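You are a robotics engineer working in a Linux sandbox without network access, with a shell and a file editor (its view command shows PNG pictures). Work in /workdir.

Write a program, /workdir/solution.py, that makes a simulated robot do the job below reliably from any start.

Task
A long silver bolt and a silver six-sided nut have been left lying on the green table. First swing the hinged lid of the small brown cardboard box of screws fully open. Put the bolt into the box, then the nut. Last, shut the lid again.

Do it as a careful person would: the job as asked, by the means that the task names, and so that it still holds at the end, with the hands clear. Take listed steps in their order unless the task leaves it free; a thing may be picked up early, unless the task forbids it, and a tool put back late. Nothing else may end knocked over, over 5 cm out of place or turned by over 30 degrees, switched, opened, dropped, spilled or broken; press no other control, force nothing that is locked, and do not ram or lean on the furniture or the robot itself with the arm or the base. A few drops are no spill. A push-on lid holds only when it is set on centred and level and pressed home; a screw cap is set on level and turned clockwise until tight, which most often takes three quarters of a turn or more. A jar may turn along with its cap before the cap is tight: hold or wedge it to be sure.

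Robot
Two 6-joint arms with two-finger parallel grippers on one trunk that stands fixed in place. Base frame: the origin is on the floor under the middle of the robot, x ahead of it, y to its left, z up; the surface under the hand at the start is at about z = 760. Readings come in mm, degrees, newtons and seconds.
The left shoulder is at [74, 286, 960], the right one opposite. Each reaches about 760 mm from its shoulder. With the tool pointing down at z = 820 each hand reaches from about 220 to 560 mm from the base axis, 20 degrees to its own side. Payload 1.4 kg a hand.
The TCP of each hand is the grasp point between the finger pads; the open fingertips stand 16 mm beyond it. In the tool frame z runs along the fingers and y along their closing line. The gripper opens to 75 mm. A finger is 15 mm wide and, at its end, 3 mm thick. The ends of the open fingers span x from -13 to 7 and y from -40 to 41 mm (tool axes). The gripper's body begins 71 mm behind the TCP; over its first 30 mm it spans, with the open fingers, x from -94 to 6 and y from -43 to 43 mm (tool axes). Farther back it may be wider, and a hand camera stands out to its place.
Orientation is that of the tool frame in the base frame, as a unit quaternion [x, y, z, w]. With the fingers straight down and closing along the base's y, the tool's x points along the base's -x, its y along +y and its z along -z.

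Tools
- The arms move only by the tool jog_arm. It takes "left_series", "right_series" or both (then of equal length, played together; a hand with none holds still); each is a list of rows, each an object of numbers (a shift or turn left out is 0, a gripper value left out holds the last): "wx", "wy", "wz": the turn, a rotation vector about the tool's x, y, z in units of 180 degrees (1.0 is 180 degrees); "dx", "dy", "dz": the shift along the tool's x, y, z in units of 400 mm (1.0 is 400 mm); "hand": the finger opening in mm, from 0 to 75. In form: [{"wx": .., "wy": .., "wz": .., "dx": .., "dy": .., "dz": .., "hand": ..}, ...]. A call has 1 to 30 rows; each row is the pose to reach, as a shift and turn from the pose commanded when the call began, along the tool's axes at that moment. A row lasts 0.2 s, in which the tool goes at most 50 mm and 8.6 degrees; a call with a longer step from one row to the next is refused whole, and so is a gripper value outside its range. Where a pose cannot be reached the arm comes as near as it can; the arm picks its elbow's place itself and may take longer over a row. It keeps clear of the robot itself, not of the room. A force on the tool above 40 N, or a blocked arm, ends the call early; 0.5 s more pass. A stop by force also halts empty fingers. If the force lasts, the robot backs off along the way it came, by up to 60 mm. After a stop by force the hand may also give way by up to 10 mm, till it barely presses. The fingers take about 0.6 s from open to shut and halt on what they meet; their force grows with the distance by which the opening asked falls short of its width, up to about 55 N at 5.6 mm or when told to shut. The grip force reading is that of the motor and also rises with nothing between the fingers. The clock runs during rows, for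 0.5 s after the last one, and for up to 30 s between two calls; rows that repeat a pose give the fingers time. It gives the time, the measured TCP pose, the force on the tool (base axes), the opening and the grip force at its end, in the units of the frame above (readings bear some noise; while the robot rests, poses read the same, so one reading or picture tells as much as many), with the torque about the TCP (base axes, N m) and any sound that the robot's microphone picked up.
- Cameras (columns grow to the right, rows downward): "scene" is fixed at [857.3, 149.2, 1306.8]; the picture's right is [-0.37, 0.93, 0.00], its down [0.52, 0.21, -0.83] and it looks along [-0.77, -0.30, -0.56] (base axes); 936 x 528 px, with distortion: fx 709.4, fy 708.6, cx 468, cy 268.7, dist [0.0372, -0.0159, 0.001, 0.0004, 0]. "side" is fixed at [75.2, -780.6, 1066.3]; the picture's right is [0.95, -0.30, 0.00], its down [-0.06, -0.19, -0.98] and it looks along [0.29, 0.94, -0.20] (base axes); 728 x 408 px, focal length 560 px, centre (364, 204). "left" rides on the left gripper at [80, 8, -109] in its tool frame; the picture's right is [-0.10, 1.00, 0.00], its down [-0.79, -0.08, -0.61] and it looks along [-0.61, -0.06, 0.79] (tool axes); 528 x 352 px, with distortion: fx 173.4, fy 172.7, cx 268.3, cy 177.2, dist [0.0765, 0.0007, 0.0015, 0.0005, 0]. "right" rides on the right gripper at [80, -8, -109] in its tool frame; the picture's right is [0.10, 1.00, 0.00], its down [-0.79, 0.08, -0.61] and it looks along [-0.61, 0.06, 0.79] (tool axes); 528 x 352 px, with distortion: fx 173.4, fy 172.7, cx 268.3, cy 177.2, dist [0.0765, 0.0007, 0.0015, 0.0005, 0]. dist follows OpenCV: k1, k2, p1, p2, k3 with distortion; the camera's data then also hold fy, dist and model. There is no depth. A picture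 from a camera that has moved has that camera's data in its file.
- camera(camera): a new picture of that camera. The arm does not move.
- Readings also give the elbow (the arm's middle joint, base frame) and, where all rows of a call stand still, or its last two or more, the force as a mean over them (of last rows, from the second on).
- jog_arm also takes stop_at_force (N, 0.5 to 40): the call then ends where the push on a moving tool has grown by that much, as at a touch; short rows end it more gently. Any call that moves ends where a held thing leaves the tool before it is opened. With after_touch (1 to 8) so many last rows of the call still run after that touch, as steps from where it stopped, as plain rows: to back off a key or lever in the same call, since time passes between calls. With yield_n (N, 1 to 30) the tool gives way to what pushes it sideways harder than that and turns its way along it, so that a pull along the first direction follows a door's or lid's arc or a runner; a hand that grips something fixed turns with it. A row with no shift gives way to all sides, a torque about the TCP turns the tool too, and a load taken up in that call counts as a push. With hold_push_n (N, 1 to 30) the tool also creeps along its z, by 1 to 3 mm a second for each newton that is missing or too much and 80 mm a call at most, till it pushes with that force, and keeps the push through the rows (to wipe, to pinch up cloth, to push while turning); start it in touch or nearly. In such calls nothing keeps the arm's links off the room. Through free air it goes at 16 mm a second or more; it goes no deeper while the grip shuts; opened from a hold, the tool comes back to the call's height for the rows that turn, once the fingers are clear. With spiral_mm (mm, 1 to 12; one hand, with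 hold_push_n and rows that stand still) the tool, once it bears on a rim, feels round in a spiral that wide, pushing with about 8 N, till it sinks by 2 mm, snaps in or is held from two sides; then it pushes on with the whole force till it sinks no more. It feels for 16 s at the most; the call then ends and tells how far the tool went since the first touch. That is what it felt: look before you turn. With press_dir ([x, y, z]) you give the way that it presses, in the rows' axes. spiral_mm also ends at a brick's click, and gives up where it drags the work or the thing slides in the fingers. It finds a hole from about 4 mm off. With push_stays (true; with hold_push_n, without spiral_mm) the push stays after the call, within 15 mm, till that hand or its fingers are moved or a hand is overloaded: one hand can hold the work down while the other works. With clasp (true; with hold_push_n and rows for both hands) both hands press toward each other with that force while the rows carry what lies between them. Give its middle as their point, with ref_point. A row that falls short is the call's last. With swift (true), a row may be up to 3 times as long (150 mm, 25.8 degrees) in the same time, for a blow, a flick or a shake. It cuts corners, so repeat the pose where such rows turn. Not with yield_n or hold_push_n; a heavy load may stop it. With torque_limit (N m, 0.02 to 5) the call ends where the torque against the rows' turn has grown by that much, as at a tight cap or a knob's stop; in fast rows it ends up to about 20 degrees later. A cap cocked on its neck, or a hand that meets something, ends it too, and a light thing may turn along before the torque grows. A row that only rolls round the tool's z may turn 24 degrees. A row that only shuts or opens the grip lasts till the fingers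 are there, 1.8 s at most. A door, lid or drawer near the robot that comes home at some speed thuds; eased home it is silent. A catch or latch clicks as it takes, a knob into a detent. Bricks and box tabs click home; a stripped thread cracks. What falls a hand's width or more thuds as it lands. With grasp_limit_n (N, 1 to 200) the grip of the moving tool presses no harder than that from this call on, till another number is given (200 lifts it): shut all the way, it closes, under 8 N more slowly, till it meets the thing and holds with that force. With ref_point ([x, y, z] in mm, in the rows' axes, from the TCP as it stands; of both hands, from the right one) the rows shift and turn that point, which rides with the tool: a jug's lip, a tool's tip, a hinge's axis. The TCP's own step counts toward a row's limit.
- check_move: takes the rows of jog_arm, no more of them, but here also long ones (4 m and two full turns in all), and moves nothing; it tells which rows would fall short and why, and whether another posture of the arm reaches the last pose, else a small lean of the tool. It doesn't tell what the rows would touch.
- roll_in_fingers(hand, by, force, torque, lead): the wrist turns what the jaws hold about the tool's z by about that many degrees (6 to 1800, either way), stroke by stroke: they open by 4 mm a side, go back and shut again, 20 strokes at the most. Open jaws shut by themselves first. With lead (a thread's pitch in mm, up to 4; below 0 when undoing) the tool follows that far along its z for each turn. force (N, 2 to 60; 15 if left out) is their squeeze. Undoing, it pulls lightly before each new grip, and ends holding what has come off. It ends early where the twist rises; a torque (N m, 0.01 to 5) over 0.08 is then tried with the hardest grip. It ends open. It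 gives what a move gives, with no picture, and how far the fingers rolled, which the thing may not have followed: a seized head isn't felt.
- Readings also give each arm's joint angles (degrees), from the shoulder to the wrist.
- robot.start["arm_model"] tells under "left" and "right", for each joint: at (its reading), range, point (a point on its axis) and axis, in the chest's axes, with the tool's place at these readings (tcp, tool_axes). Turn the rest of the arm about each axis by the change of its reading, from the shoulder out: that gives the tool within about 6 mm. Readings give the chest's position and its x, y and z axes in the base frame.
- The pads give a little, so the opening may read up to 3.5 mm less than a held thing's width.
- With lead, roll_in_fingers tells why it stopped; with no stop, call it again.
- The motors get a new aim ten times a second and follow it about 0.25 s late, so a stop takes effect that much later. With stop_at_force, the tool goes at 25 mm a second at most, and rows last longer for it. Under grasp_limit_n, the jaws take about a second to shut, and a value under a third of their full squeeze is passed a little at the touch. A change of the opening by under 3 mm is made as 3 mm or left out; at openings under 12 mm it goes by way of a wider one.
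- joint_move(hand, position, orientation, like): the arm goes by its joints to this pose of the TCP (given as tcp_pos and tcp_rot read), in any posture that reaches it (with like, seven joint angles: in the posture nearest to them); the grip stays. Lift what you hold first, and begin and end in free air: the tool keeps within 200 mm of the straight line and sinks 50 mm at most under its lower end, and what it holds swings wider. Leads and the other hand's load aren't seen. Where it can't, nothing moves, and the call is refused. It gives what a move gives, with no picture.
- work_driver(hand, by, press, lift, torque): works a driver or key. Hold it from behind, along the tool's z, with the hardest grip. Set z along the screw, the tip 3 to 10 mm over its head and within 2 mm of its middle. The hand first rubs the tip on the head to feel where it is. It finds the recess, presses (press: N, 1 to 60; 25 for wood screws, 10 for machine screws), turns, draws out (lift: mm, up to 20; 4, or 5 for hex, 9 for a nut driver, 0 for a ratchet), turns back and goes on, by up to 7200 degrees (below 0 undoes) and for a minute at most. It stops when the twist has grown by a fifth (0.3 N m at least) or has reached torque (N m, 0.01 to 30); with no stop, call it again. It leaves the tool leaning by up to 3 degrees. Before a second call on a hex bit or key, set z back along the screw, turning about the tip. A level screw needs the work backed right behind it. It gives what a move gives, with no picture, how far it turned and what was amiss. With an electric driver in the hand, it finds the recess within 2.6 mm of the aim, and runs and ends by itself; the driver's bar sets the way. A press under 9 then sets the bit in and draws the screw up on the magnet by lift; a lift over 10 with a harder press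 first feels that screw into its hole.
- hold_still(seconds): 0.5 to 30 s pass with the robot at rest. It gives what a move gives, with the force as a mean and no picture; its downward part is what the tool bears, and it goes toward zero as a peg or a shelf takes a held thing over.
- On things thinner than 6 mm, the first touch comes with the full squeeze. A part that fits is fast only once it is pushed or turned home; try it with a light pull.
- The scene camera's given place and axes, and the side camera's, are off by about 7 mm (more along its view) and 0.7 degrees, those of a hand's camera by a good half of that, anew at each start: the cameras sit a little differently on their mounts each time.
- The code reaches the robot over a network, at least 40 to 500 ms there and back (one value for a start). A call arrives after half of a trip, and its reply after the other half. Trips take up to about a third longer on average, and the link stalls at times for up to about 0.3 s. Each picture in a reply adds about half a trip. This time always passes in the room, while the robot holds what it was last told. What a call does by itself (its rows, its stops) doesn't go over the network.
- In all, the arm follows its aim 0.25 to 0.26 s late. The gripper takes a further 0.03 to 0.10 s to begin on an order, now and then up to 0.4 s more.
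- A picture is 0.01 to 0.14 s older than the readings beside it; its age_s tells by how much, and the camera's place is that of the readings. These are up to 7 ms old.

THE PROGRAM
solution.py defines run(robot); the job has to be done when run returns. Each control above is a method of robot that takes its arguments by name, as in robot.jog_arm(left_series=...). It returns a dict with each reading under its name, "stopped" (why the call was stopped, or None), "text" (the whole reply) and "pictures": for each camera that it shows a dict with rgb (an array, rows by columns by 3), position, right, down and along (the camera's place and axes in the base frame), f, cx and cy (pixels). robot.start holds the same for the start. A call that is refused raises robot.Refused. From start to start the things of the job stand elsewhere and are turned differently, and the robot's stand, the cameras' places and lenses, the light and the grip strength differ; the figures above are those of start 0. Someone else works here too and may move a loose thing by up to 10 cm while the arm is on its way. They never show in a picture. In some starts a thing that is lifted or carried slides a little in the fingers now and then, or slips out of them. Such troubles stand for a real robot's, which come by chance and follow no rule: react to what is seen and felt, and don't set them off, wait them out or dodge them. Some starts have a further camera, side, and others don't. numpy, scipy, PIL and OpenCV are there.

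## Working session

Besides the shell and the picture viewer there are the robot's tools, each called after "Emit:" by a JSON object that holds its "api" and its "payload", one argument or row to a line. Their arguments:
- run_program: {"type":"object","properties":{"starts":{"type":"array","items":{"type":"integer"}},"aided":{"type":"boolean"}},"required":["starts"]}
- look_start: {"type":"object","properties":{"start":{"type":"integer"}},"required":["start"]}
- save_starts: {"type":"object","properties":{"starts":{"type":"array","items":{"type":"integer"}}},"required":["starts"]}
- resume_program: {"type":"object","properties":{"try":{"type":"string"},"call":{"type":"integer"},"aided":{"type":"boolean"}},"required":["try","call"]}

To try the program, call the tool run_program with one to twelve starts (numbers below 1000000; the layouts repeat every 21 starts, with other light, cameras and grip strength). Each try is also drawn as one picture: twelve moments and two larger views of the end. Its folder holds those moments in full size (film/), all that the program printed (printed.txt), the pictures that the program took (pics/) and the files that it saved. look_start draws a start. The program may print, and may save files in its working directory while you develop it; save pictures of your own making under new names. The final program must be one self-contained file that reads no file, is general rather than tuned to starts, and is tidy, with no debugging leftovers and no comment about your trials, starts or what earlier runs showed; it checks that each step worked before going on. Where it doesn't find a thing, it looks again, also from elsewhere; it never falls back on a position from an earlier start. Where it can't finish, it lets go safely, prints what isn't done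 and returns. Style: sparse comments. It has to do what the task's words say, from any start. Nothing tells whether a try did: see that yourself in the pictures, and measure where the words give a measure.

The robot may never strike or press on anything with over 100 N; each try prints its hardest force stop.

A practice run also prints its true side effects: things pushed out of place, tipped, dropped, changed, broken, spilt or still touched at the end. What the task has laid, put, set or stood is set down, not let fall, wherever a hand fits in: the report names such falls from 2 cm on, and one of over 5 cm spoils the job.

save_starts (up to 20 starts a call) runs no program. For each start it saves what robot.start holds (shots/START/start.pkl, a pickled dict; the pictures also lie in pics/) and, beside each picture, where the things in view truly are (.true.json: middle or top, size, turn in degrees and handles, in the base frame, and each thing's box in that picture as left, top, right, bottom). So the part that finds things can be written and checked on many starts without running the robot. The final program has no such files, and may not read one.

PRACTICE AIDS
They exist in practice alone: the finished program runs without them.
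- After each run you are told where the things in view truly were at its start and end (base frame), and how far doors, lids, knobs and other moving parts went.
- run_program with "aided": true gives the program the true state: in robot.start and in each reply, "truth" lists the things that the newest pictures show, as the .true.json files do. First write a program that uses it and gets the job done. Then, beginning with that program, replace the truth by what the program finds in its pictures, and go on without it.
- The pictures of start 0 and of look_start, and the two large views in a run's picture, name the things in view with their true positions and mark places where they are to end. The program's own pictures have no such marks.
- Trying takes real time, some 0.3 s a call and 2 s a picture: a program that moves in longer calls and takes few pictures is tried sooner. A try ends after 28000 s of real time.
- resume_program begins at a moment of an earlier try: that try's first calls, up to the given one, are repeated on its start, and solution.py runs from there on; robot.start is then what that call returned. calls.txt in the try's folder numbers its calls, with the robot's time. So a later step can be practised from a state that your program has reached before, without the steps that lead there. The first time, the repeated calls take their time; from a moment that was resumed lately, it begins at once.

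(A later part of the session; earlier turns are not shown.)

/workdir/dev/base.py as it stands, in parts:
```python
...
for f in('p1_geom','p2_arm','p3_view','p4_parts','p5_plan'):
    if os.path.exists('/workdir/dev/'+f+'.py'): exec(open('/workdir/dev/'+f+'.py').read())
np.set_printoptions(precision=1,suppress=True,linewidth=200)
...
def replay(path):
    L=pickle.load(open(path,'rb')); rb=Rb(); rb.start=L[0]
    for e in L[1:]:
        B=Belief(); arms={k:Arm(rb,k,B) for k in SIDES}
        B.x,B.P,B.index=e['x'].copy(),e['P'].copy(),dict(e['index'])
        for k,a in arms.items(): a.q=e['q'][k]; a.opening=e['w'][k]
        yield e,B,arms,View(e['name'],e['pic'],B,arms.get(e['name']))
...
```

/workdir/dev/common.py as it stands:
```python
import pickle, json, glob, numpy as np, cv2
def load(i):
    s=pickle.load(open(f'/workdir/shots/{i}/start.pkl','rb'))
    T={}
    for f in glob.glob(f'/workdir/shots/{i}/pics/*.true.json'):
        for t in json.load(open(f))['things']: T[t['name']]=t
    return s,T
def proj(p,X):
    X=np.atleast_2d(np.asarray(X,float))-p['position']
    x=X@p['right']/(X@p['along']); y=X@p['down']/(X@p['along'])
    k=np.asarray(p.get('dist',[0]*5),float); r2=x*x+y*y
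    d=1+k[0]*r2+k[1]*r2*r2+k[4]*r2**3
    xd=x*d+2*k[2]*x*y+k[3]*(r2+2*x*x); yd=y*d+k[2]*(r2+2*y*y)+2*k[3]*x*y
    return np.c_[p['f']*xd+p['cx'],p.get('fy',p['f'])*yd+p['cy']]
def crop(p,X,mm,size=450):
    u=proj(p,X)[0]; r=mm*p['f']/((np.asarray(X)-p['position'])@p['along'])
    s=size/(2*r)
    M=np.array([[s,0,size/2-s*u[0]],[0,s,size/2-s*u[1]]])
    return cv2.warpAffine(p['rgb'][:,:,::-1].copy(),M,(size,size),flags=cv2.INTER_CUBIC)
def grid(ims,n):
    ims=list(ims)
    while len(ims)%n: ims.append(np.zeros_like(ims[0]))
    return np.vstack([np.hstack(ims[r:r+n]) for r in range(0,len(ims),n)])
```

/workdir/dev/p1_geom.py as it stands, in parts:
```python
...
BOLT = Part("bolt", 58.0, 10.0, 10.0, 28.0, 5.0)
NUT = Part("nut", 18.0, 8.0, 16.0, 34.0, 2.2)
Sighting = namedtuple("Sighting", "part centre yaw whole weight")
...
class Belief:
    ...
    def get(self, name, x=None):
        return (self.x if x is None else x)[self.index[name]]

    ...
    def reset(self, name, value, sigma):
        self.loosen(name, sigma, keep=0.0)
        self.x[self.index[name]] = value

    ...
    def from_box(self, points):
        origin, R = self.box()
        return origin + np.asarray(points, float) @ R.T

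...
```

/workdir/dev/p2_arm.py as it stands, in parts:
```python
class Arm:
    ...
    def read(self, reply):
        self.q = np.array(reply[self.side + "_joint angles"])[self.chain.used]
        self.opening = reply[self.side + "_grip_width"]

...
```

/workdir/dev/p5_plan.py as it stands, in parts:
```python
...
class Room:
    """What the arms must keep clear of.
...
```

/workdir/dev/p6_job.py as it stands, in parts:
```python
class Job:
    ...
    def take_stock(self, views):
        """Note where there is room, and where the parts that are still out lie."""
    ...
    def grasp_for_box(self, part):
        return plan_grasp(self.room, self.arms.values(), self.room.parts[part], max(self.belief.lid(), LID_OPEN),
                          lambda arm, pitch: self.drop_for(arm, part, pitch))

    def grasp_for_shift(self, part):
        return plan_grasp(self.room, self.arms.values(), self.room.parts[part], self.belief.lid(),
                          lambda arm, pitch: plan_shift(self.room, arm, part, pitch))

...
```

```bash
cd /workdir/dev; cat > /tmp/w12.py <<'E'
import pickle,glob,re,numpy as np
n=0
for d in sorted(glob.glob('/workdir/runs/0[012]*_start*')):
    try: tr=open(d+'/trace.txt').read()
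    except: continue
    n+=1
    tags=[int(x) for x in re.findall(r'#(\d+) +STOPPED[^\n]*held thing left',tr)]
    if not tags: continue
    try: L=pickle.load(open(d+'/log.pkl','rb'))[1:]
    except Exception as e: continue
    for t in tags:
        a=[e for e in L if e['tag']<t]; b=[e for e in L if t+3<e['tag']<t+9]
        if not b or 'box of screws' not in b[-1]['truth']: continue
        T=b[-1]['truth']; box=np.array(T['box of screws']['centre'])
        ctx=re.findall(r'> pick (\w+)',tr[:tr.index('#%d '%t)])[-1]
        p=T['spare '+ctx]; c=np.array(p['centre'])-box
        print(d[-12:],t,ctx,c,'yaw',p['yaw'],'gap',max(abs(c[0])-36,abs(c[1])-56))
print(n)
E
python /tmp/w12.py
cat > /tmp/w13.py <<'E'
import sys,glob; sys.path.insert(0,'/workdir/dev')
from base import *
exec(open('/workdir/dev/p6_job.py').read())
it=replay('/workdir/runs/020_start157/log.pkl'); ev=[next(it) for _ in range(9)]
e,B,arms,_=ev[-1]
j=Job.__new__(Job); j.belief,j.arms,j.room,j.inside,j.sightings,j.empty=B,arms,Room(B),{},[],[]
for x in ev[:8]: x[3].belief=B; x[3].arm=arms.get(x[3].name)
j.take_stock([x[3] for x in ev[:8]])
def c(m): return '%4.1f'%m.cost if m else '  - '
for part,yaws in((NUT,(0,)),(BOLT,(0,45,90))):
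  for yaw in yaws:
    for name,n,h in(('front',(-1,0),36),('end',(0,1),56),('back',(1,0),36)):
        out=[]
        for gap in(1,6,12,20):
            half=9+(20*abs(np.cos(np.radians(yaw))*n[0]+np.sin(np.radians(yaw))*n[1]) if part is BOLT else 0)
            j.room.parts={part:Sighting(part,B.from_box([n[0]*(h+half+gap),n[1]*(h+half+gap)+10*n[0],0]),yaw,True,1)}
            B.reset('lid',115,1); a=j.grasp_for_box(part); B.reset('lid',0,1)
            out.append(c(a)+'/'+(c(j.grasp_for_shift(part)) if not a else '    '))
        print(part.name,yaw,name,out,flush=True)
E
python /tmp/w13.py
```

```text
015_start113 40 bolt [ 86. 114. -19.] yaw 78.0 gap 58.0
016_start117 64 nut [ 75. -82. -21.] yaw 114.0 gap 39.0
016_start117 83 nut [ 71. -81. -21.] yaw 117.0 gap 35.0
016_start137 220 nut [  41. -132.  -21.] yaw -76.0 gap 76.0
017_start132 145 bolt [ 31. 102. -17.] yaw -82.0 gap 46.0
017_start137 106 nut [ 52. -89. -21.] yaw -87.0 gap 33.0
019_start146 40 bolt [-25. 109. -16.] yaw -38.0 gap 53.0
019_start153 42 bolt [ 77. -17. -17.] yaw -77.0 gap 41.0
019_start153 113 bolt [ 69.  -8. -19.] yaw -79.0 gap 33.0
019_start153 135 bolt [  -1. -108.  -20.] yaw -109.0 gap 52.0
80
nut 0 front ['15.1/    ', '  - /  - ', ' 8.7/    ', ' 3.7/    ']
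nut 0 end ['  - /  - ', '  - /  - ', ' 9.5/    ', ' 5.0/    ']
nut 0 back ['  - /  - ', '  - /  - ', '  - /  - ', '  - / 7.4']
bolt 0 front [' 5.3/    ', ' 4.5/    ', ' 3.5/    ', ' 3.0/    ']
bolt 0 end ['  - /  - ', '  - /  - ', '10.1/    ', ' 5.7/    ']
bolt 0 back ['  - /  - ', '  - /11.9', '  - / 5.6', '  - / 8.4']
bolt 45 front [' 7.9/    ', ' 3.6/    ', ' 2.0/    ', ' 1.4/    ']
bolt 45 end [' 8.4/    ', ' 4.3/    ', ' 2.8/    ', ' 2.1/    ']
bolt 45 back ['  - /  - ', '  - /14.9', '  - /10.3', '  - / 7.3']
bolt 90 front ['  - /  - ', '  - /  - ', ' 7.3/    ', ' 2.6/    ']
bolt 90 end [' 4.6/    ', ' 3.8/    ', ' 2.7/    ', ' 2.2/    ']
bolt 90 back ['  - /  - ', '  - /  - ', '  - /  - ', '  - /12.5']
```

```bash
cd /workdir/dev; ls; cat build.sh; wc -l p*.py; cat p1_geom.py p2_arm.py
```

```text
a0.png
a1.png
a2.png
bak
base.py
build.sh
col.py
common.py
dbg.py
dg.sh
e1.py
e2.py
e3.py
e4.py
fits.pkl
fk.py
g1.py
g2.py
g3.py
g4.py
g5.py
k0.py
lay.py
lib0.py
m0.png
m1.png
p1_geom.py
p2_arm.py
p3_view.py
p4_parts.py
p5_plan.py
p6_job.py
pics.py
rows.pkl
show.sh
t1.py
t2.py
t3.py
t4.py
t5.py
t6.py
t7.py
t8.py
t9.py
tr.sh
u1.py
u10.py
u11.py
u2.py
u3.py
u4.py
u5.py
u6.py
u7.py
u8.py
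u9.py
v0.py
x1.py
x2.py
x3.py
#!/bin/bash
cd /workdir/dev
if [ "$1" = final ]; then cat p1_geom.py p2_arm.py p3_view.py p4_parts.py p5_plan.py p6_job.py > ../solution.py
else cat p1_geom.py p2_arm.py p3_view.py p4_parts.py p5_plan.py p6_job.py dbg.py > ../solution.py; fi
python -m py_compile ../solution.py
  257 p1_geom.py
  118 p2_arm.py
  279 p3_view.py
  142 p4_parts.py
  303 p5_plan.py
  424 p6_job.py
    8 pics.py
 1531 total
"""Open the box of screws, put the bolt and then the nut into it, and shut it.

Lengths are in mm, angles in degrees. The box's frame has its origin under the middle of
the box, x from the tab toward the hinge and y along the hinge.
"""
from collections import namedtuple
from itertools import product

import cv2
import numpy as np
from scipy.ndimage import binary_closing, binary_dilation, binary_opening, distance_transform_edt, map_coordinates
from scipy.spatial.transform import Rotation

TABLE = 760.0
UP = np.array([0.0, 0.0, 1.0])
SIDES = {"left": 1, "right": -1}

BOX = np.array([36.0, 56.0, 50.0])  # half depth, half length, height
HINGE = np.array([BOX[0], 0.0, BOX[2]])
TAB_REACH, TAB_HALF, CARD = 44.0, 12.0, 1.2
LID_OPEN = 115.0
LID_ANGLES = (0, 12, 25, 40, 55, 70, 85, 100, 115)

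# length and top as it lies; width: between the fingers; opening: for the approach; slack: how well to centre it
Part = namedtuple("Part", "name length top width opening slack")
BOLT = Part("bolt", 58.0, 10.0, 10.0, 28.0, 5.0)
NUT = Part("nut", 18.0, 8.0, 16.0, 34.0, 2.2)
Sighting = namedtuple("Sighting", "part centre yaw whole weight")

# Viewpoints for the left hand, mirrored for the right: x, y, yaw, pitch
LOOKOUTS = ((400, 270, 10, 15), (330, 190, 0, 0), (360, 60, -10, 15), (450, 130, -80, 15))
OUT_OF_REACH = "out of reach"
LEAST_BEND = 30.0  # a straighter elbow is too near its singularity
WIDE = 75.0
TIP = np.array([1.5, 0.0, 16.0])
# A finger's outline as its hand camera sees it; y counts outward from the pad.
FINGER_OUTLINE = np.array([[9.0, 15.6, -36.8], [9.0, 6.4, -14.3], [8.4, 1.2, 16.9],
                           [3.1, 0.0, 16.0], [-6.0, 0.0, 15.4], [-37.9, 1.2, -21.5]])
# Slices through a finger: z, front x, thickness. Its back is at x = 7.
FINGER_SLICES = [(16, -4, 2), (6, -13, 3), (-4, -22, 5), (-14, -32, 7), (-24, -41, 11),
                 (-34, -52, 16), (-44, -72, 21), (-52, -96, 26), (-64, -96, 28)]
# Blocks of the hand above the fingers: lowest and highest corner.
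HAND_BLOCKS = [((-94, -46, -88), (8, 46, -62)), ((-90, -30, -115), (-10, 30, -88)),
               ((-76, -32, -200), (-12, 32, -115))]


class Stuck(Exception):
    """A step could not be done."""


def rot(axis, angle):
    return Rotation.from_euler(axis, angle, degrees=True).as_matrix()


def turn(vector):
    return Rotation.from_rotvec(vector, degrees=True).as_matrix()


def turn_of(matrix):
    return Rotation.from_matrix(matrix).as_rotvec(degrees=True)


def aim(yaw, pitch=0.0, roll=0.0):
    """Fingers down and the camera behind them, facing yaw; pitch swings the tips forward."""
    return rot("z", yaw) @ rot("y", -pitch) @ rot("x", roll) @ np.diag([-1.0, 1.0, -1.0])


def norm(v):
    return np.linalg.norm(v, axis=-1)


def ramp(x, zero, one):
    return np.clip((x - zero) / (one - zero), 0, 1)


def wrap(angle, period=360.0):
    return (angle + period / 2) % period - period / 2


def square(size):
    return np.ones((size, size), np.uint8)


def sample(image, u):
    if image.ndim == 3:
        return np.stack([sample(image[..., c], u) for c in range(3)], -1)
    return map_coordinates(image, [u[..., 1], u[..., 0]], order=1, mode="nearest")


def on_lid(radius, angle, along=0.0):
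    return HINGE + rot("y", angle) @ [-radius, along, 0.0]


def box_quads(angle):
    """Four walls, the floor, the lid and its tab."""
    a, b, h = BOX
    foot = np.array([[-a, -b], [a, -b], [a, b], [-a, b]])
    tab = np.array([[-TAB_REACH, -TAB_HALF], [-a, -TAB_HALF], [-a, TAB_HALF], [-TAB_REACH, TAB_HALF]])
    quads = [[[*p, 0], [*q, 0], [*q, h], [*p, h]] for p, q in zip(foot, np.roll(foot, -1, 0))]
    quads.append(np.c_[foot, np.zeros(4)])
    quads += [(np.c_[flap, np.full(4, h + CARD)] - HINGE) @ rot("y", angle).T + HINGE for flap in (foot, tab)]
    return np.array(quads, float)


def box_edges(angle):
    """Points along the box's edges, and the edges' directions there."""
    quads = box_quads(angle)
    lid, tab = quads[5:]
    ends = [(wall[0], wall[k]) for wall in quads[:4] for k in (1, 3)]
    outline = [*lid, tab[2], tab[3], tab[0], tab[1], lid[0]]
    ends += zip(outline, outline[1:])
    if angle > 6:
        ends += [(quads[i, 3], quads[i, 2]) for i in (0, 2, 3)]
    points, directions = [], []
    for a, b in ends:
        length = norm(b - a)
        steps = np.linspace(2.5, length - 2.5, max(2, int(length / 3.5)))
        points += [a + s * (b - a) / length for s in steps]
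        directions += [(b - a) / length] * len(steps)
    return np.array(points), np.array(directions)


def first_hit(quads, eye, points):
    """The share of the way from eye to each point at which a quad is met."""
    corner = quads[:, 0]
    e1, e2 = quads[:, 1] - corner, quads[:, 3] - corner
    normal, ray = np.cross(e1, e2), points - eye
    t = ((corner - eye) * normal).sum(1) / (ray @ normal.T + 1e-9)
    hit = eye + t[..., None] * ray[:, None] - corner
    a, b = ((hit * e).sum(-1) / (e * e).sum(1) for e in (e1, e2))
    return np.where((t > 0) & (abs(a - 0.5) <= 0.5) & (abs(b - 0.5) <= 0.5), t, np.inf).min(1)


def block_corners(low, high):
    return np.array([[x, y, z] for x in (low[0], high[0]) for y in (low[1], high[1]) for z in (low[2], high[2])], float)


class Chain:
    """Kinematics of one arm, for one posture or a stack of them."""

    def __init__(self, model, chest, chest_axes):
        self.used = [i for i, axis in enumerate(model["axis"]) if np.any(axis)]
        axes = Rotation.from_matrix(np.transpose(chest_axes)).as_matrix()
        self.axis = np.array(model["axis"])[self.used] @ axes.T
        self.axis /= norm(self.axis)[:, None]
        self.point = np.array(model["point"])[self.used] @ axes.T + chest
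        self.home = np.array(model["at"])[self.used]
        self.limits = np.array(model["range"])[self.used].T
        self.tcp = axes @ model["tcp"] + chest
        self.tool = axes @ Rotation.from_matrix(np.transpose(model["tool_axes"])).as_matrix()
        self.skew = np.array([np.cross(np.eye(3), a) for a in self.axis])

    def joints(self, q):
        angle = np.radians(q - self.home)[..., None, None]
        turns = np.eye(3) + np.sin(angle) * self.skew + (1 - np.cos(angle)) * (self.skew @ self.skew)
        R = np.broadcast_to(np.eye(3), q.shape[:-1] + (3, 3))
        shift, axes, points = 0.0, [], []
        for j in range(6):
            axes.append(R @ self.axis[j])
            points.append(R @ self.point[j] + shift)
            R = R @ turns[..., j, :, :]
            shift = points[-1] - R @ self.point[j]
        return R @ self.tcp + shift, R @ self.tool, axes, points

    def forward(self, q):
        return self.joints(q)[:2]

    def inverse(self, p, R, seed):
        """Joint angles for a pose, and how far they stay from their limits (below 0: out of reach)."""
        q = np.array(np.broadcast_to(seed, np.shape(p)[:-1] + (6,)), float)
        for _ in range(16):
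            at, axes_at, axes, points = self.joints(q)
            axes, points = np.stack(axes, -2), np.stack(points, -2)
            Jt = np.concatenate([np.radians(np.cross(axes, at[..., None, :] - points)), axes], -1)
            twist = turn_of((R @ axes_at.swapaxes(-1, -2)).reshape(-1, 3, 3)).reshape(at.shape)
            error = np.concatenate([p - at, twist], -1)
            if norm(error).max() < 0.02:
                break
            step = np.linalg.solve(Jt @ Jt.swapaxes(-1, -2) + 0.002 * np.eye(6), Jt @ error[..., None])[..., 0]
            q += step / np.maximum(1, abs(step).max(-1, keepdims=True) / 30)
        margin = np.minimum(q - self.limits[0], self.limits[1] - q).min(-1)
        return q, np.where(norm(error) < 0.5, margin, -99.0)

    def divide(self, start, waypoints, step, swing=4.5):
        """Postures through the waypoints, such that the tool goes and turns no more than this from one to the next."""
        rows = []
        for q in waypoints:
            p, R = self.forward(np.linspace(start, q, 5))
            length = norm(np.diff(p, axis=0)).max() * 4
            angle = norm(turn_of(R[1:] @ R[:-1].swapaxes(1, 2))).max() * 4
            rows += list(np.linspace(start, q, int(max(length / step, angle / swing)) + 2)[1:])
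            start = q
        return np.array(rows)


class Belief:
    """Kalman filter over the errors of joints and cameras, and over the box's place and lid."""

    def __init__(self):
        self.x, self.P, self.index = np.zeros(0), np.zeros((0, 0)), {}

    def add(self, name, sigma):
        n = len(self.x)
        self.index[name] = np.arange(n, n + len(sigma))
        self.x, self.P = np.pad(self.x, (0, len(sigma))), np.pad(self.P, (0, len(sigma)))
        self.loosen(name, sigma)

    def get(self, name, x=None):
        return (self.x if x is None else x)[self.index[name]]

    def loosen(self, name, sigma, keep=1.0):
        i = self.index[name]
        self.x[i] *= keep
        self.P[i] *= keep
        self.P[:, i] *= keep
        self.P[i, i] += np.square(sigma)

    def reset(self, name, value, sigma):
        self.loosen(name, sigma, keep=0.0)
        self.x[self.index[name]] = value

    def fit(self, names, match, reaches, start=None):
        """Match a model to a picture, searching less far each round.

        match(x, reach) gives a function for the misses in pixels, and their weights.
        Returns the new state and covariance, without adopting them.
        """
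        i = np.concatenate([self.index[name] for name in names])
        prior = np.linalg.inv(self.P[np.ix_(i, i)])
        x = (self.x if start is None else start).copy()
        nudges = 0.01 * np.eye(len(x))[i]
        for reach in reaches:
            miss, weight = match(x, reach)
            for _ in range(3):
                r = miss(x)
                J = np.array([miss(x + nudge) - r for nudge in nudges]) / 0.01
                w = weight / (1 + (4 * r / reach) ** 2) ** 2
                information = prior + (J * w) @ J.T
                x[i] -= np.linalg.solve(information, J @ (w * r) + prior @ (x - self.x)[i])
        gain = self.P[:, i] @ prior
        shrink = self.P[np.ix_(i, i)] - np.linalg.inv(information)
        P = self.P - gain @ shrink @ gain.T
        return self.x + gain @ (x - self.x)[i], (P + P.T) / 2

    def surprise(self, x):
        return float((x - self.x) @ np.linalg.solve(self.P, x - self.x))

    def box(self, x=None):
        u, v, yaw = self.get("box", x)
        return np.array([u, v, TABLE]), rot("z", yaw)

    def from_box(self, points):
        origin, R = self.box()
        return origin + np.asarray(points, float) @ R.T

    def lid(self, x=None):
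        return float(self.get("lid", x)[0])


class Arm:
    """One arm. Its poses are true poses, as far as the belief knows them; q are joint readings."""

    DRAG = np.array([0.12, 0.72, 0.42, 0.38, 0.3, 0.4])  # how far friction holds each joint back
    PLAY = np.array([0.2, 0.3, 0.35, 0.6, 0.5, 0.7])

    def __init__(self, robot, side, belief):
        self.robot, self.side, self.sign, self.belief = robot, side, SIDES[side], belief
        start = robot.start
        self.chain = Chain(start["arm_model"][side], np.array(start["chest position"]), start["chest axes"])
        picture = start["pictures"][side]
        tool = Rotation.from_quat(start[side + "_tcp_rot"]).as_matrix()
        self.eye = np.array([80.0, 7.5 * self.sign, -109.0])
        self.eye_axes = View.axes_of(picture) @ tool
        belief.add(side + " joints", [1.5, 1.5, 1.5, 2.2, 2.0, 2.2])
        belief.add(side + " play", self.PLAY)
        belief.add(side + " camera", [3.5, 3.5, 3.5, 0.45, 0.45, 0.45])
        self.calibrated = 0.0
        self.read(start)
        self.command, self.heading, self.grip = self.q.copy(), np.zeros(6), self.opening

    def read(self, reply):
        self.q = np.array(reply[self.side + "_joint angles"])[self.chain.used]
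        self.opening = reply[self.side + "_grip_width"]

    def offset(self, x=None):
        return self.belief.get(self.side + " joints", x) + self.belief.get(self.side + " play", x)

    def pose(self, q=None, x=None):
        return self.chain.forward((self.q if q is None else np.asarray(q)) + self.offset(x))

    def point(self, in_tool=TIP):
        p, R = self.pose()
        return p + R @ in_tool

    def mount(self, x=None):
        error = self.belief.get(self.side + " camera", x)
        return self.eye + error[:3], self.eye_axes @ turn(error[3:]).T

    def solve(self, point, R, in_tool=TIP, seed=None):
        """Readings that bring a point of the tool to a place, and their margin to the limits."""
        p = point - R @ in_tool
        if seed is None:
            toward = p - self.chain.point[0]
            azimuth = np.degrees(np.arctan2(toward[..., 1], toward[..., 0]))
            facing = np.degrees(np.arctan2(-R[..., 1, 0], -R[..., 0, 0]))
            seed = np.zeros(p.shape[:-1] + (6,)) + [0, 35, 90, 55, 90, 0]
            seed[..., 0] = azimuth * np.sign(self.chain.axis[0, 2])
            seed[..., 5] = wrap(facing - azimuth) * self.sign
        q, _ = self.chain.inverse(p, R, seed)
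        reached = norm(self.chain.forward(q)[0] - p) < 1
        q = q - self.offset()
        margin = np.minimum(q - self.chain.limits[0], self.chain.limits[1] - q).min(-1)
        return q, np.where(reached, margin, -99.0)

    def line(self, point, R, in_tool=TIP, start=None):
        """Readings along a straight way, or None where it is out of reach."""
        start = self.q if start is None else start
        p0, R0 = self.pose(start)
        p0, twist = p0 + R0 @ in_tool, turn_of(R @ R0.T)
        n = int(max(norm(point - p0) / 15, norm(twist) / 8)) + 1
        share = np.arange(1, n + 1)[:, None] / n
        q, margin = self.solve(p0 + share * (point - p0), turn(share * twist) @ R0, in_tool, start)
        return q if margin.min() > 0 else None

    def follow(self, waypoints, step=25.0, grip=None, **options):
        """Go through the waypoints, leading each joint by its drag. Returns what stopped it, or None."""
        self.grip = self.grip if grip is None else float(grip)
        rows = self.chain.divide(self.q, waypoints, step)
        for first in range(0, len(rows), 27):
            lead, last, commands = self.command - self.q, self.q.copy(), []
            for q in rows[first:first + 27]:
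                moving = abs(q - last) > 0.12
                heading = np.where(moving, np.sign(q - last), self.heading)
                lead = np.where(heading != self.heading, heading * self.DRAG, lead)
                last, self.heading = np.where(moving, q, last), heading
                commands.append(last + lead)
            stopped = self.send(commands, **options)
            if stopped:
                return stopped
        return None

    def send(self, commands, **options):
        commands = self.chain.divide(self.command, commands, 47.0, 8.0)[:30]
        p0, R0 = self.chain.forward(self.command)
        p, R = self.chain.forward(commands)
        values = np.c_[(p - p0) @ R0 / 400, turn_of(R0.T @ R) / 180]
        rows = [dict(zip(("dx", "dy", "dz", "wx", "wy", "wz"), v.tolist()), hand=self.grip) for v in values]
        before = self.q
        reply = self.robot.jog_arm(**{self.side + "_series": rows}, **options)
        self.read(reply)
        self.command = commands[-1]
        stopped = reply["stopped"] or (OUT_OF_REACH if OUT_OF_REACH in reply["text"] else None)
        if stopped or abs(self.command - self.q).max() > 3.5:
            self.command, self.heading = self.q.copy(), np.zeros(6)
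        keep = np.exp(-(norm(self.q - before) + 0.5) / 60)
        self.belief.loosen(self.side + " play", self.PLAY * np.sqrt(1 - keep ** 2), keep)
        return stopped

    def trim(self):
        """After a way through free air the command leads by the drag alone; any more is an error in the reckoning."""
        excess = self.command - self.q - self.heading * self.DRAG
        self.command = self.command - np.where(abs(excess) > 0.8, excess, 0)

        self.grip = float(np.clip(opening, 0, WIDE))
        return self.send([self.command] * 3)

    def go(self, point, R, in_tool=TIP, step=25.0, within=None, **options):
        """Straight move, corrected until the point is within the given distance. Returns what stopped it."""
        for _ in range(4):
            way = self.line(point, R, in_tool)
            stopped = OUT_OF_REACH if way is None else self.follow(way, step, **options)
            if stopped or within is None or norm(self.point(in_tool) - point) < within:
                return stopped
        return None
```

```bash
cd /workdir/dev; cat p3_view.py
```

```text
class View:
    """A picture, its colour classes and its camera's pose."""

    def __init__(self, name, picture, belief, arm=None):
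        self.name, self.belief, self.arm = name, belief, arm
        self.rgb = picture["rgb"].astype(np.float32)
        self.given = np.array(picture["position"], float), self.axes_of(picture)
        self.focal = np.array([picture["f"], picture.get("fy", picture["f"])])
        self.centre = np.array([picture["cx"], picture["cy"]])
        self.dist = np.array(picture.get("dist", np.zeros(5)), float)
        self.smooth = cv2.GaussianBlur(self.rgb, (0, 0), 0.8)
        r, g, b = np.moveaxis(self.smooth + 4, 2, 0)
        self.brown = ramp(1 - b / g, 0.09, 0.15) * ramp(b / g, 0.42, 0.52) * ramp(r / g, 0.9, 0.99) * ramp(r / g, 1.55, 1.42)
        self.green = ramp(g / np.maximum(r, b), 1.04, 1.12)
        self.hidden = np.zeros(g.shape, np.float32)
        self.unknowns = [name + " camera"]
        if arm:
            self.q, self.opening = arm.q, arm.opening
            self.unknowns += [name + " joints", name + " play"]
            self.mask_hand()
        elif self.unknowns[0] not in belief.index:
            belief.add(self.unknowns[0], [7, 7, 7, 0.6, 0.6, 0.6])

    @staticmethod
    def axes_of(picture):
        return Rotation.from_matrix([picture["right"], picture["down"], picture["along"]]).as_matrix()

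    def pose(self, x=None):
        if self.arm:
            (p, R), (eye, axes) = self.arm.pose(self.q, x), self.arm.mount(x)
            return p + R @ eye, axes @ R.T
        error = self.belief.get(self.name + " camera", x)
        return self.given[0] + error[:3], self.given[1] @ turn(error[3:]).T

    def pose_to_box(self, x=None):
        (eye, axes), (origin, R) = self.pose(x), self.belief.box(x)
        return (eye - origin) @ R, axes @ R

    def pixels(self, points, pose):
        local = (points - pose[0]) @ pose[1].T
        depth = np.maximum(local[..., 2], 0.2 * norm(local) + 1e-6)
        x, y = local[..., 0] / depth, local[..., 1] / depth
        k1, k2, p1, p2, _ = self.dist
        r2 = x * x + y * y
        radial = 1 + np.minimum(r2, 4) * (k1 + k2 * np.minimum(r2, 4))
        bent = [x * radial + 2 * p1 * x * y + p2 * (r2 + 2 * x * x), y * radial + p1 * (r2 + 2 * y * y) + 2 * p2 * x * y]
        return np.stack(bent, -1) * self.focal + self.centre

    def ground(self, u, height):
        """Where the rays through pixels meet the plane at this height over the table."""
        flat = cv2.undistortPoints(((u - self.centre) / self.focal).reshape(-1, 1, 2), np.eye(3), self.dist)
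        eye, axes = self.pose()
        rays = np.c_[flat[:, 0], np.ones(len(flat))] @ axes
        return eye + rays * (TABLE + height - eye[2]) / np.minimum(rays[:, 2:], -1e-3)

    def visible(self, u):
        inside = (u > 3).all(-1) & (u < np.array(self.green.shape[::-1]) - 4).all(-1)
        return inside & (sample(self.hidden, u) < 0.5)

    def fill(self, shapes, pose):
        mask = np.zeros(self.green.shape, np.uint8)
        for shape in shapes:
            corners = np.rint(np.clip(self.pixels(shape, pose), -2000, 2000) * 16).astype(np.int32)
            cv2.fillConvexPoly(mask, cv2.convexHull(corners), 1, shift=4)
        return mask

    def mask_hand(self, spare=4):
        shapes = [block_corners(*block) for block in HAND_BLOCKS]
        for side in (1, -1):
            rings = [[[x, side * (self.opening / 2 + y), z] for x in (front, 8) for y in (0, thick)]
                     for z, front, thick in FINGER_SLICES]
            shapes += [np.array(a + b) for a, b in zip(rings, rings[1:])]
        mask = self.fill(shapes, self.arm.mount())
        self.hidden = cv2.dilate(mask, square(2 * spare + 1)).astype(np.float32)

    def box_mask(self, x=None, angle=None):
        quads = box_quads(self.belief.lid(x) if angle is None else angle)
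        return self.fill(np.concatenate([quads, (quads + np.roll(quads, 1, 1)) / 2], 1), self.pose_to_box(x))

    def normals(self, points, directions, pose):
        u = self.pixels(points, pose)
        along = self.pixels(points + 0.05 * directions, pose) - u
        return u, along[:, ::-1] * [-1, 1] / (norm(along)[:, None] + 1e-9)


def find_edges(u, normal, reach, contrast):
    """Search along each normal for the strongest edge; gives its pixel and its strength.

    contrast(inner, before, after, outer) gives the size of the step and how far it is of the right kind.
    """
    steps = np.arange(-reach, reach + 0.1, 0.5)
    line = u[:, None] + steps[:, None] * normal[:, None]
    size, kind = contrast(*(line + d * normal[:, None] for d in (-2.5, -0.7, 0.7, 2.5)))
    score = size * kind * np.exp(-0.3 * (steps / reach) ** 2)
    rows, window = np.arange(len(u)), np.arange(-2, 3)
    best = np.clip(score.argmax(1), 2, len(steps) - 3)
    near = size[rows[:, None], best[:, None] + window] ** 3 + 1e-9
    offset = steps[best] + 0.5 * (near @ window) / near.sum(1)
    return u + offset[:, None] * normal, score[rows, best]


def fit_fingers(view):
    """Learn how the hand camera sits on its mount, from the fingers' outlines."""
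    arm, belief = view.arm, view.belief
    points, directions = [], []
    for side in (1, -1):
        outline = FINGER_OUTLINE * [1, side, 1] + [0, side * view.opening / 2, 0]
        for a, b, n in zip(outline, outline[1:], (9, 12, 2, 2, 12)):
            points += [a + (i + 0.5) / n * (b - a) for i in range(n)]
            directions += [side * (b - a) / norm(b - a)] * n
    points, directions = np.array(points), np.array(directions)
    dark = ramp(view.smooth[..., 1], 140, 110)
    finger = (1 - view.green) * (1 - view.brown) * dark
    chroma = view.smooth @ np.float32([-0.5, 1, -0.5])

    def contrast(inner, before, after, outer):
        size = np.maximum(sample(chroma, after) - sample(chroma, before), 0)
        return size, sample(finger, inner) * sample(view.green * dark, outer)

    def match(x, reach):
        u, normal = view.normals(points, directions, arm.mount(x))
        found, score = find_edges(u, normal, reach, contrast)
        return lambda x: ((view.pixels(points, arm.mount(x)) - found) * normal).sum(1), ramp(score, 1, 3)

    name = arm.side + " camera"
    i = belief.index[name][:3]
    shifts = np.mgrid[-12:13:1.5, -12:13:1.5, -12:13:1.5].reshape(3, -1).T
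    normal = view.normals(points, directions, arm.mount())[1]
    u = view.pixels(points - shifts[:, None], arm.mount())
    score = (sample(finger, u - 1.5 * normal) - sample(finger, u + 1.5 * normal)).sum(1)
    score -= 0.3 * (shifts @ np.linalg.inv(belief.P[np.ix_(i, i)]) * shifts).sum(1)
    start = belief.x.copy()
    start[i] += shifts[score.argmax()]
    x, P = belief.fit([name], match, (3, 2, 2), start)
    miss, weight = match(x, 2)
    good = (weight * (abs(miss(x)) < 0.8)).mean()
    if good > 0.2:
        belief.x, belief.P = x, P
        view.mask_hand()
    return good


def match_box(view, x, reach):
    belief = view.belief
    angle, pose = belief.lid(x), view.pose_to_box(x)
    quads, eye = box_quads(angle), pose[0]
    points, directions = box_edges(angle)
    shown = first_hit(quads, eye, points) > 1 - 2.5 / norm(points - eye)
    points, directions = points[shown], directions[shown]
    u, normal = view.normals(points, directions, pose)
    across = np.cross(directions, points - eye)
    across *= (2 * np.sign(((view.pixels(points + across / 500, pose) - u) * normal).sum(1)) / norm(across))[:, None]
    ahead, behind = (np.isfinite(first_hit(quads, eye, points + d)) for d in (across, -across))
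    normal[ahead & ~behind] *= -1
    outline = ahead != behind
    lid = points[:, 2] > BOX[2] + 0.1

    def contrast(inner, before, after, outer):
        size = norm(np.sqrt(sample(view.rgb, after)) - np.sqrt(sample(view.rgb, before)))
        beyond = sample(view.brown, outer)
        return size, sample(view.brown, inner) * np.where(outline[:, None], 1 - beyond, beyond)

    found, score = find_edges(u, normal, reach, contrast)
    shown = view.visible(found)

    def miss(x):
        swung = (points - HINGE) @ rot("y", belief.lid(x) - angle).T + HINGE
        moved = np.where(lid[:, None], swung, points)
        return ((view.pixels(moved, view.pose_to_box(x)) - found) * normal).sum(1)

    return miss, ramp(score, 0.4, 1.2) * shown * np.where(outline, 1, 0.5), outline & shown


def cover(view, mask, reach):
    """The shift in pixels at which a mask covers the most cardboard, and how much that is."""
    left, top, w, h = cv2.boundingRect(mask)
    if w == 0:
        return np.zeros(2), 0.0
    gain = np.pad((1.4 * view.brown - 0.4 - 0.6 * view.green) * (1 - view.hidden), reach)
    sums = cv2.matchTemplate(gain[top:top + h + 2 * reach, left:left + w + 2 * reach],
                             mask[top:top + h, left:left + w].astype(np.float32), cv2.TM_CCORR)
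    _, best, _, where = cv2.minMaxLoc(sums)
    return np.array(where, float) - reach, best


def pixel_reach(view, names, point):
    """How far from its expected pixel a point of the box may show."""
    belief = view.belief
    i = np.concatenate([belief.index[name] for name in names])
    at = view.pixels(point, view.pose_to_box())
    J = np.array([view.pixels(point, view.pose_to_box(belief.x + 0.01 * e)) - at for e in np.eye(len(belief.x))[i]]) / 0.01
    return int(np.clip(4 + 3 * np.sqrt(np.diag(J.T @ belief.P[np.ix_(i, i)] @ J).max()), 6, 60))


def fit_box(view):
    """Refine the belief on the box's edges. Returns the share of its outline found."""
    belief = view.belief
    names = view.unknowns + ["box", "lid"]
    middle = np.array([0, 0, BOX[2] / 2])
    shift, _ = cover(view, view.box_mask(), pixel_reach(view, names, middle))
    at = view.pixels(middle, view.pose_to_box()) + shift

    def match_middle(x, reach):
        return lambda x: view.pixels(middle, view.pose_to_box(x)) - at, np.full(2, 0.2)

    def match_outline(x, reach):
        miss, weight, outline = match_box(view, x, reach)
        return miss, weight * outline * 4 / reach

    start, _ = belief.fit(names, match_middle, [1e3])
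    best = 0.7, None
    for coarse in ((), (40, 30, 20, 14)) if view.arm else ((),):
        if coarse:
            start, _ = belief.fit(names, match_outline, coarse, start)
        x, P = belief.fit(names, lambda x, reach: match_box(view, x, reach)[:2], (9, 7, 5, 3, 2, 2), start)
        miss, weight, outline = match_box(view, x, 2)
        good = ((abs(miss(x)) < (1.5 if view.arm else 1.0)) & (weight > 0.3))[outline].sum() / max(outline.sum(), 50)
        if good > best[0] and belief.surprise(x) < 60:
            best = good, (x, P)
        if best[0] > 0.9:
            break
    if best[1] is None:
        return 0.0
    belief.x, belief.P = best[1]
    return best[0]


def search_box(view, yaws, angles):
    """Look for the box among all cardboard-coloured patches of a picture."""
    belief = view.belief
    saved = belief.x.copy(), belief.P.copy()
    patches = cv2.morphologyEx((view.brown * (1 - view.hidden) > 0.5).astype(np.uint8), cv2.MORPH_OPEN, square(3))
    _, _, stats, centres = cv2.connectedComponentsWithStats(patches)
    options = []
    for area, spot in zip(stats[1:, cv2.CC_STAT_AREA], view.ground(centres, 35)[1:]):
        size = area * (norm(spot - view.pose()[0]) / view.focal[0]) ** 2
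        if size < 2000 or not (180 < spot[0] < 720 and abs(spot[1]) < 520):
            continue
        for yaw, angle in product(yaws, angles):
            belief.reset("box", [*spot[:2], yaw], [30, 30, 10])
            mask = view.box_mask(angle=angle)
            covered = cover(view, mask, 25)[1]
            options.append((covered / max(mask.sum(), area) - abs(yaw) / 1e4, spot, yaw, angle))
    for _, spot, yaw, angle in sorted(options, key=lambda o: -o[0])[:4]:
        belief.reset("box", [*spot[:2], yaw], [30, 30, 10])
        belief.reset("lid", angle, 8.0 if len(angles) > 1 else 2.0)
        if fit_box(view):
            return True
    belief.x, belief.P = saved
    return False


def track_box(views, angles):
    """Bring box and lid up to date, trying the given lid angles. Returns whether the box was seen."""
    belief = views[0].belief
    belief.loosen("box", [1.0, 1.0, 0.5])
    saved = belief.x.copy(), belief.P.copy()
    areas = [max(view.box_mask().sum(), 1) for view in views]
    best = -np.inf, saved
    for angle in angles:
        belief.x, belief.P = saved[0].copy(), saved[1].copy()
        belief.reset("lid", angle, 6.0 if len(angles) > 1 else 2.0)
        if max([fit_box(view) for view in views]) > 0.8:
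            covered = sum(cover(view, view.box_mask(), 1)[1] / area for view, area in zip(views, areas))
            if covered > best[0]:
                best = covered, (belief.x, belief.P)
    belief.x, belief.P = best[1]
    return best[1] is not saved


def find_box(views, yaws, angles):
    for view in views:
        if search_box(view, yaws, angles):
            for other in views:
                fit_box(other)
            return True
    return False
```

```bash
cd /workdir/dev; cat p4_parts.py
```

```text
def find_parts(view, crowded=False):
    """Bolts and nuts on the table. crowded: cut away larger things that they may seem to touch."""
    r, g, b = np.moveaxis(view.smooth + 1, 2, 0)
    pale = (r + b) / 2 - 0.72 * g
    box, rim = view.box_mask(), square(3)
    if not crowded:
        return silver_patches(view, pale > 6, cv2.dilate(box, rim) > 0)
    found, disc = [], cv2.getStructuringElement(cv2.MORPH_ELLIPSE, (27, 27))
    for level in (6, 15, 30):
        large = cv2.morphologyEx((pale > level).astype(np.uint8), cv2.MORPH_OPEN, disc)
        found += silver_patches(view, pale > level, cv2.dilate(box | large, rim) > 0)
    return found


def silver_patches(view, pale, covered):
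    """Silver patches of a part's size, with green table around them where that isn't covered."""
    r, g, b = np.moveaxis(view.smooth + 1, 2, 0)
    grey = (r + b) / 2
    seen = ~covered & (view.hidden < 0.5)
    seen[:3] = seen[-3:] = seen[:, :3] = seen[:, -3:] = False
    _, labels, stats, _ = cv2.connectedComponentsWithStats((pale & seen).astype(np.uint8))
    found = []
    for label, (left, top, w, h, area) in enumerate(stats[1:], 1):
        if not 15 < area < 6000:
            continue
        near = np.s_[max(top - 7, 0):top + h + 7, max(left - 7, 0):left + w + 7]
        gap = distance_transform_edt(labels[near] != label)
        ring = (gap > 2) & (gap < 6)
        table = ring & seen[near]
        if table.sum() < 0.3 * ring.sum() or (table | ring & covered[near]).sum() < 0.6 * ring.sum():
            continue
        red, green, blue = view.smooth[near][(gap == 0) & (g[near] >= np.percentile(g[near][gap == 0], 60))].mean(0)
        if (view.green[near][table].mean() < 0.75 or green > 0.56 * (red + blue) or not 0.75 < blue / red < 1.25
                or green < 1.5 * np.median(g[near][table])):
            continue
        dim, bright = np.median(grey[near][table]), (red + blue) / 2
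        weight = ramp((grey[near] - dim) / (bright - dim), 0.2, 0.7) * ramp(g[near] / grey[near], 1.3, 1.15)
        weight *= (gap < 1.5) & seen[near]
        rows, columns = np.nonzero(weight)
        if len(rows) < 10:
            continue
        pixels = np.c_[columns + near[1].start, rows + near[0].start]
        cut = ((weight > 0.3) & (distance_transform_edt(seen[near]) < 1.5)).sum() if not seen[near].all() else 0
        found += measure_patch(view, pixels, weight[rows, columns], cut < 3)
    return found


def measure_patch(view, pixels, weight, whole):
    found = []
    for part in (BOLT, NUT):
        points, beside, below = (view.ground(pixels + step, part.top)[:, :2] for step in ([0, 0], [1, 0], [0, 1]))
        (ax, ay), (bx, by) = (beside - points).T, (below - points).T
        areas = abs(ax * by - ay * bx)
        mass = weight * areas
        centre = mass @ points / mass.sum()
        if not (230 < centre[0] < 640 and abs(centre[1]) < 450):
            continue
        spread, axes = np.linalg.eigh(np.cov(points.T, aweights=mass))
        width, length = np.sqrt(12 * np.maximum(spread, 0))
        slack = 1.5 * np.sqrt(areas.mean())
        if part is BOLT and (46 if whole else 25) < length < 76 + 3 * slack and 5 < width < 14 + 3 * slack:
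            axis = axes[:, 1]
            along = ((points - centre) @ axis)[weight > 0.3]
            centre += axis * (along.min() + along.max()) / 2
            yaw = np.degrees(np.arctan2(axis[1], axis[0]))
        elif part is NUT and 12 < length < 22 + 3 * slack and 6 < width:
            z = (points - centre) @ [1, 1j]
            yaw = np.angle(mass @ z ** 6, deg=True) / 6
        else:
            continue
        found.append(Sighting(part, np.append(centre, TABLE), yaw, whole, min(1.0, 2.0 / slack) * (1.0 if whole else 0.3)))
    return found


def likeliest(sightings):
    """The best sighting of the place that most pictures agree on, with the weight of them all."""
    def support(s):
        return sum(t.weight for t in sightings if norm(t.centre - s.centre) < 30)

    best = max(sightings, key=lambda s: s.weight + support(s))
    return best._replace(weight=support(best))


def twist_between(before, after):
    return wrap(after.yaw - before.yaw, 180 if before.part is BOLT else 60)


def find_near(view, before):
    """The sighting that best matches an earlier one, if the part hasn't gone far."""
    def gap(s):
        return norm(s.centre - before.centre)

    near = [s for s in find_parts(view) if s.part is before.part and gap(s) < (140 if s.whole else 40)]
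    if not near:
        near = [s for s in find_parts(view, crowded=True)
                if s.part is before.part and gap(s) < 18 and (s.part is NUT or abs(twist_between(before, s)) < 20)]
    best = min(near, default=None, key=lambda s: gap(s) + 30 * (not s.whole))
    if best and best.part is BOLT and not best.whole:
        # A partly hidden bolt shows its line, but not how far along that it lies.
        axis = rot("z", best.yaw)[:, 0]
        return best._replace(centre=best.centre + axis * np.clip((before.centre - best.centre) @ axis, -16, 16))
    return best


def is_gone(view, sighting):
    """Whether the picture shows bare table where the part lay."""
    u = view.pixels(sighting.centre + np.mgrid[-10:11:2, -10:11:2, 4:5].reshape(3, -1).T, view.pose())
    shown = view.visible(u)
    return shown.mean() > 0.5 and sample(view.green, u)[shown].mean() > 0.95


def find_in_box(view):
    """Where along the box the parts in it lie. The screws are too thin to fill their shapes."""
    x, y = np.mgrid[-46:47, -66:67].astype(np.float32)
    u = view.pixels(np.stack([x, y, np.full_like(x, 13)], -1), view.pose_to_box())
    floor = (abs(x) < BOX[0] - 1) & (abs(y) < BOX[1] - 1) & view.visible(u)
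    if floor.sum() < 4000:
        return {}
    red, _, blue = np.moveaxis(cv2.GaussianBlur(sample(view.rgb, u), (0, 0), 0.8) + 4, 2, 0)
    card, metal = np.percentile((blue / red)[floor], [30, 97])
    silver = (ramp((blue / red - card) / (metal - card + 0.001), 0.3, 0.6) * floor).astype(np.float32)

    def match(solid, empty):
        return cv2.filter2D(silver, -1, solid / solid.sum() - 0.3 * empty / empty.sum())

    found, z = {}, np.mgrid[-30:31, -30:31].T @ [1j, 1]
    headings = np.exp(1j * np.radians(np.arange(0, 180, 5)))
    frames = [(abs((z / heading).real), abs((z / heading).imag)) for heading in headings]
    score = np.array([match((s < 24) & (t < 3.5), (s < 20) & (abs(t - 8) < 1.5)) for s, t in frames])
    view.score = [score.max()]
    if score.max() > 0.74:
        k, i, j = np.unravel_index(score.argmax(), score.shape)
        found[BOLT] = float(y[i, j])
        offset = (x - x[i, j] + 1j * (y - y[i, j])) / headings[k]
        silver[(abs(offset.real) < 33) & (abs(offset.imag) < 7)] = 0
    score = match(abs(abs(z) - 6) < 1.3, abs(z) < 2.5)
    view.score += [score.max()]
    if score.max() > 0.82:
        found[NUT] = float(y.flat[score.argmax()])
    return found
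```

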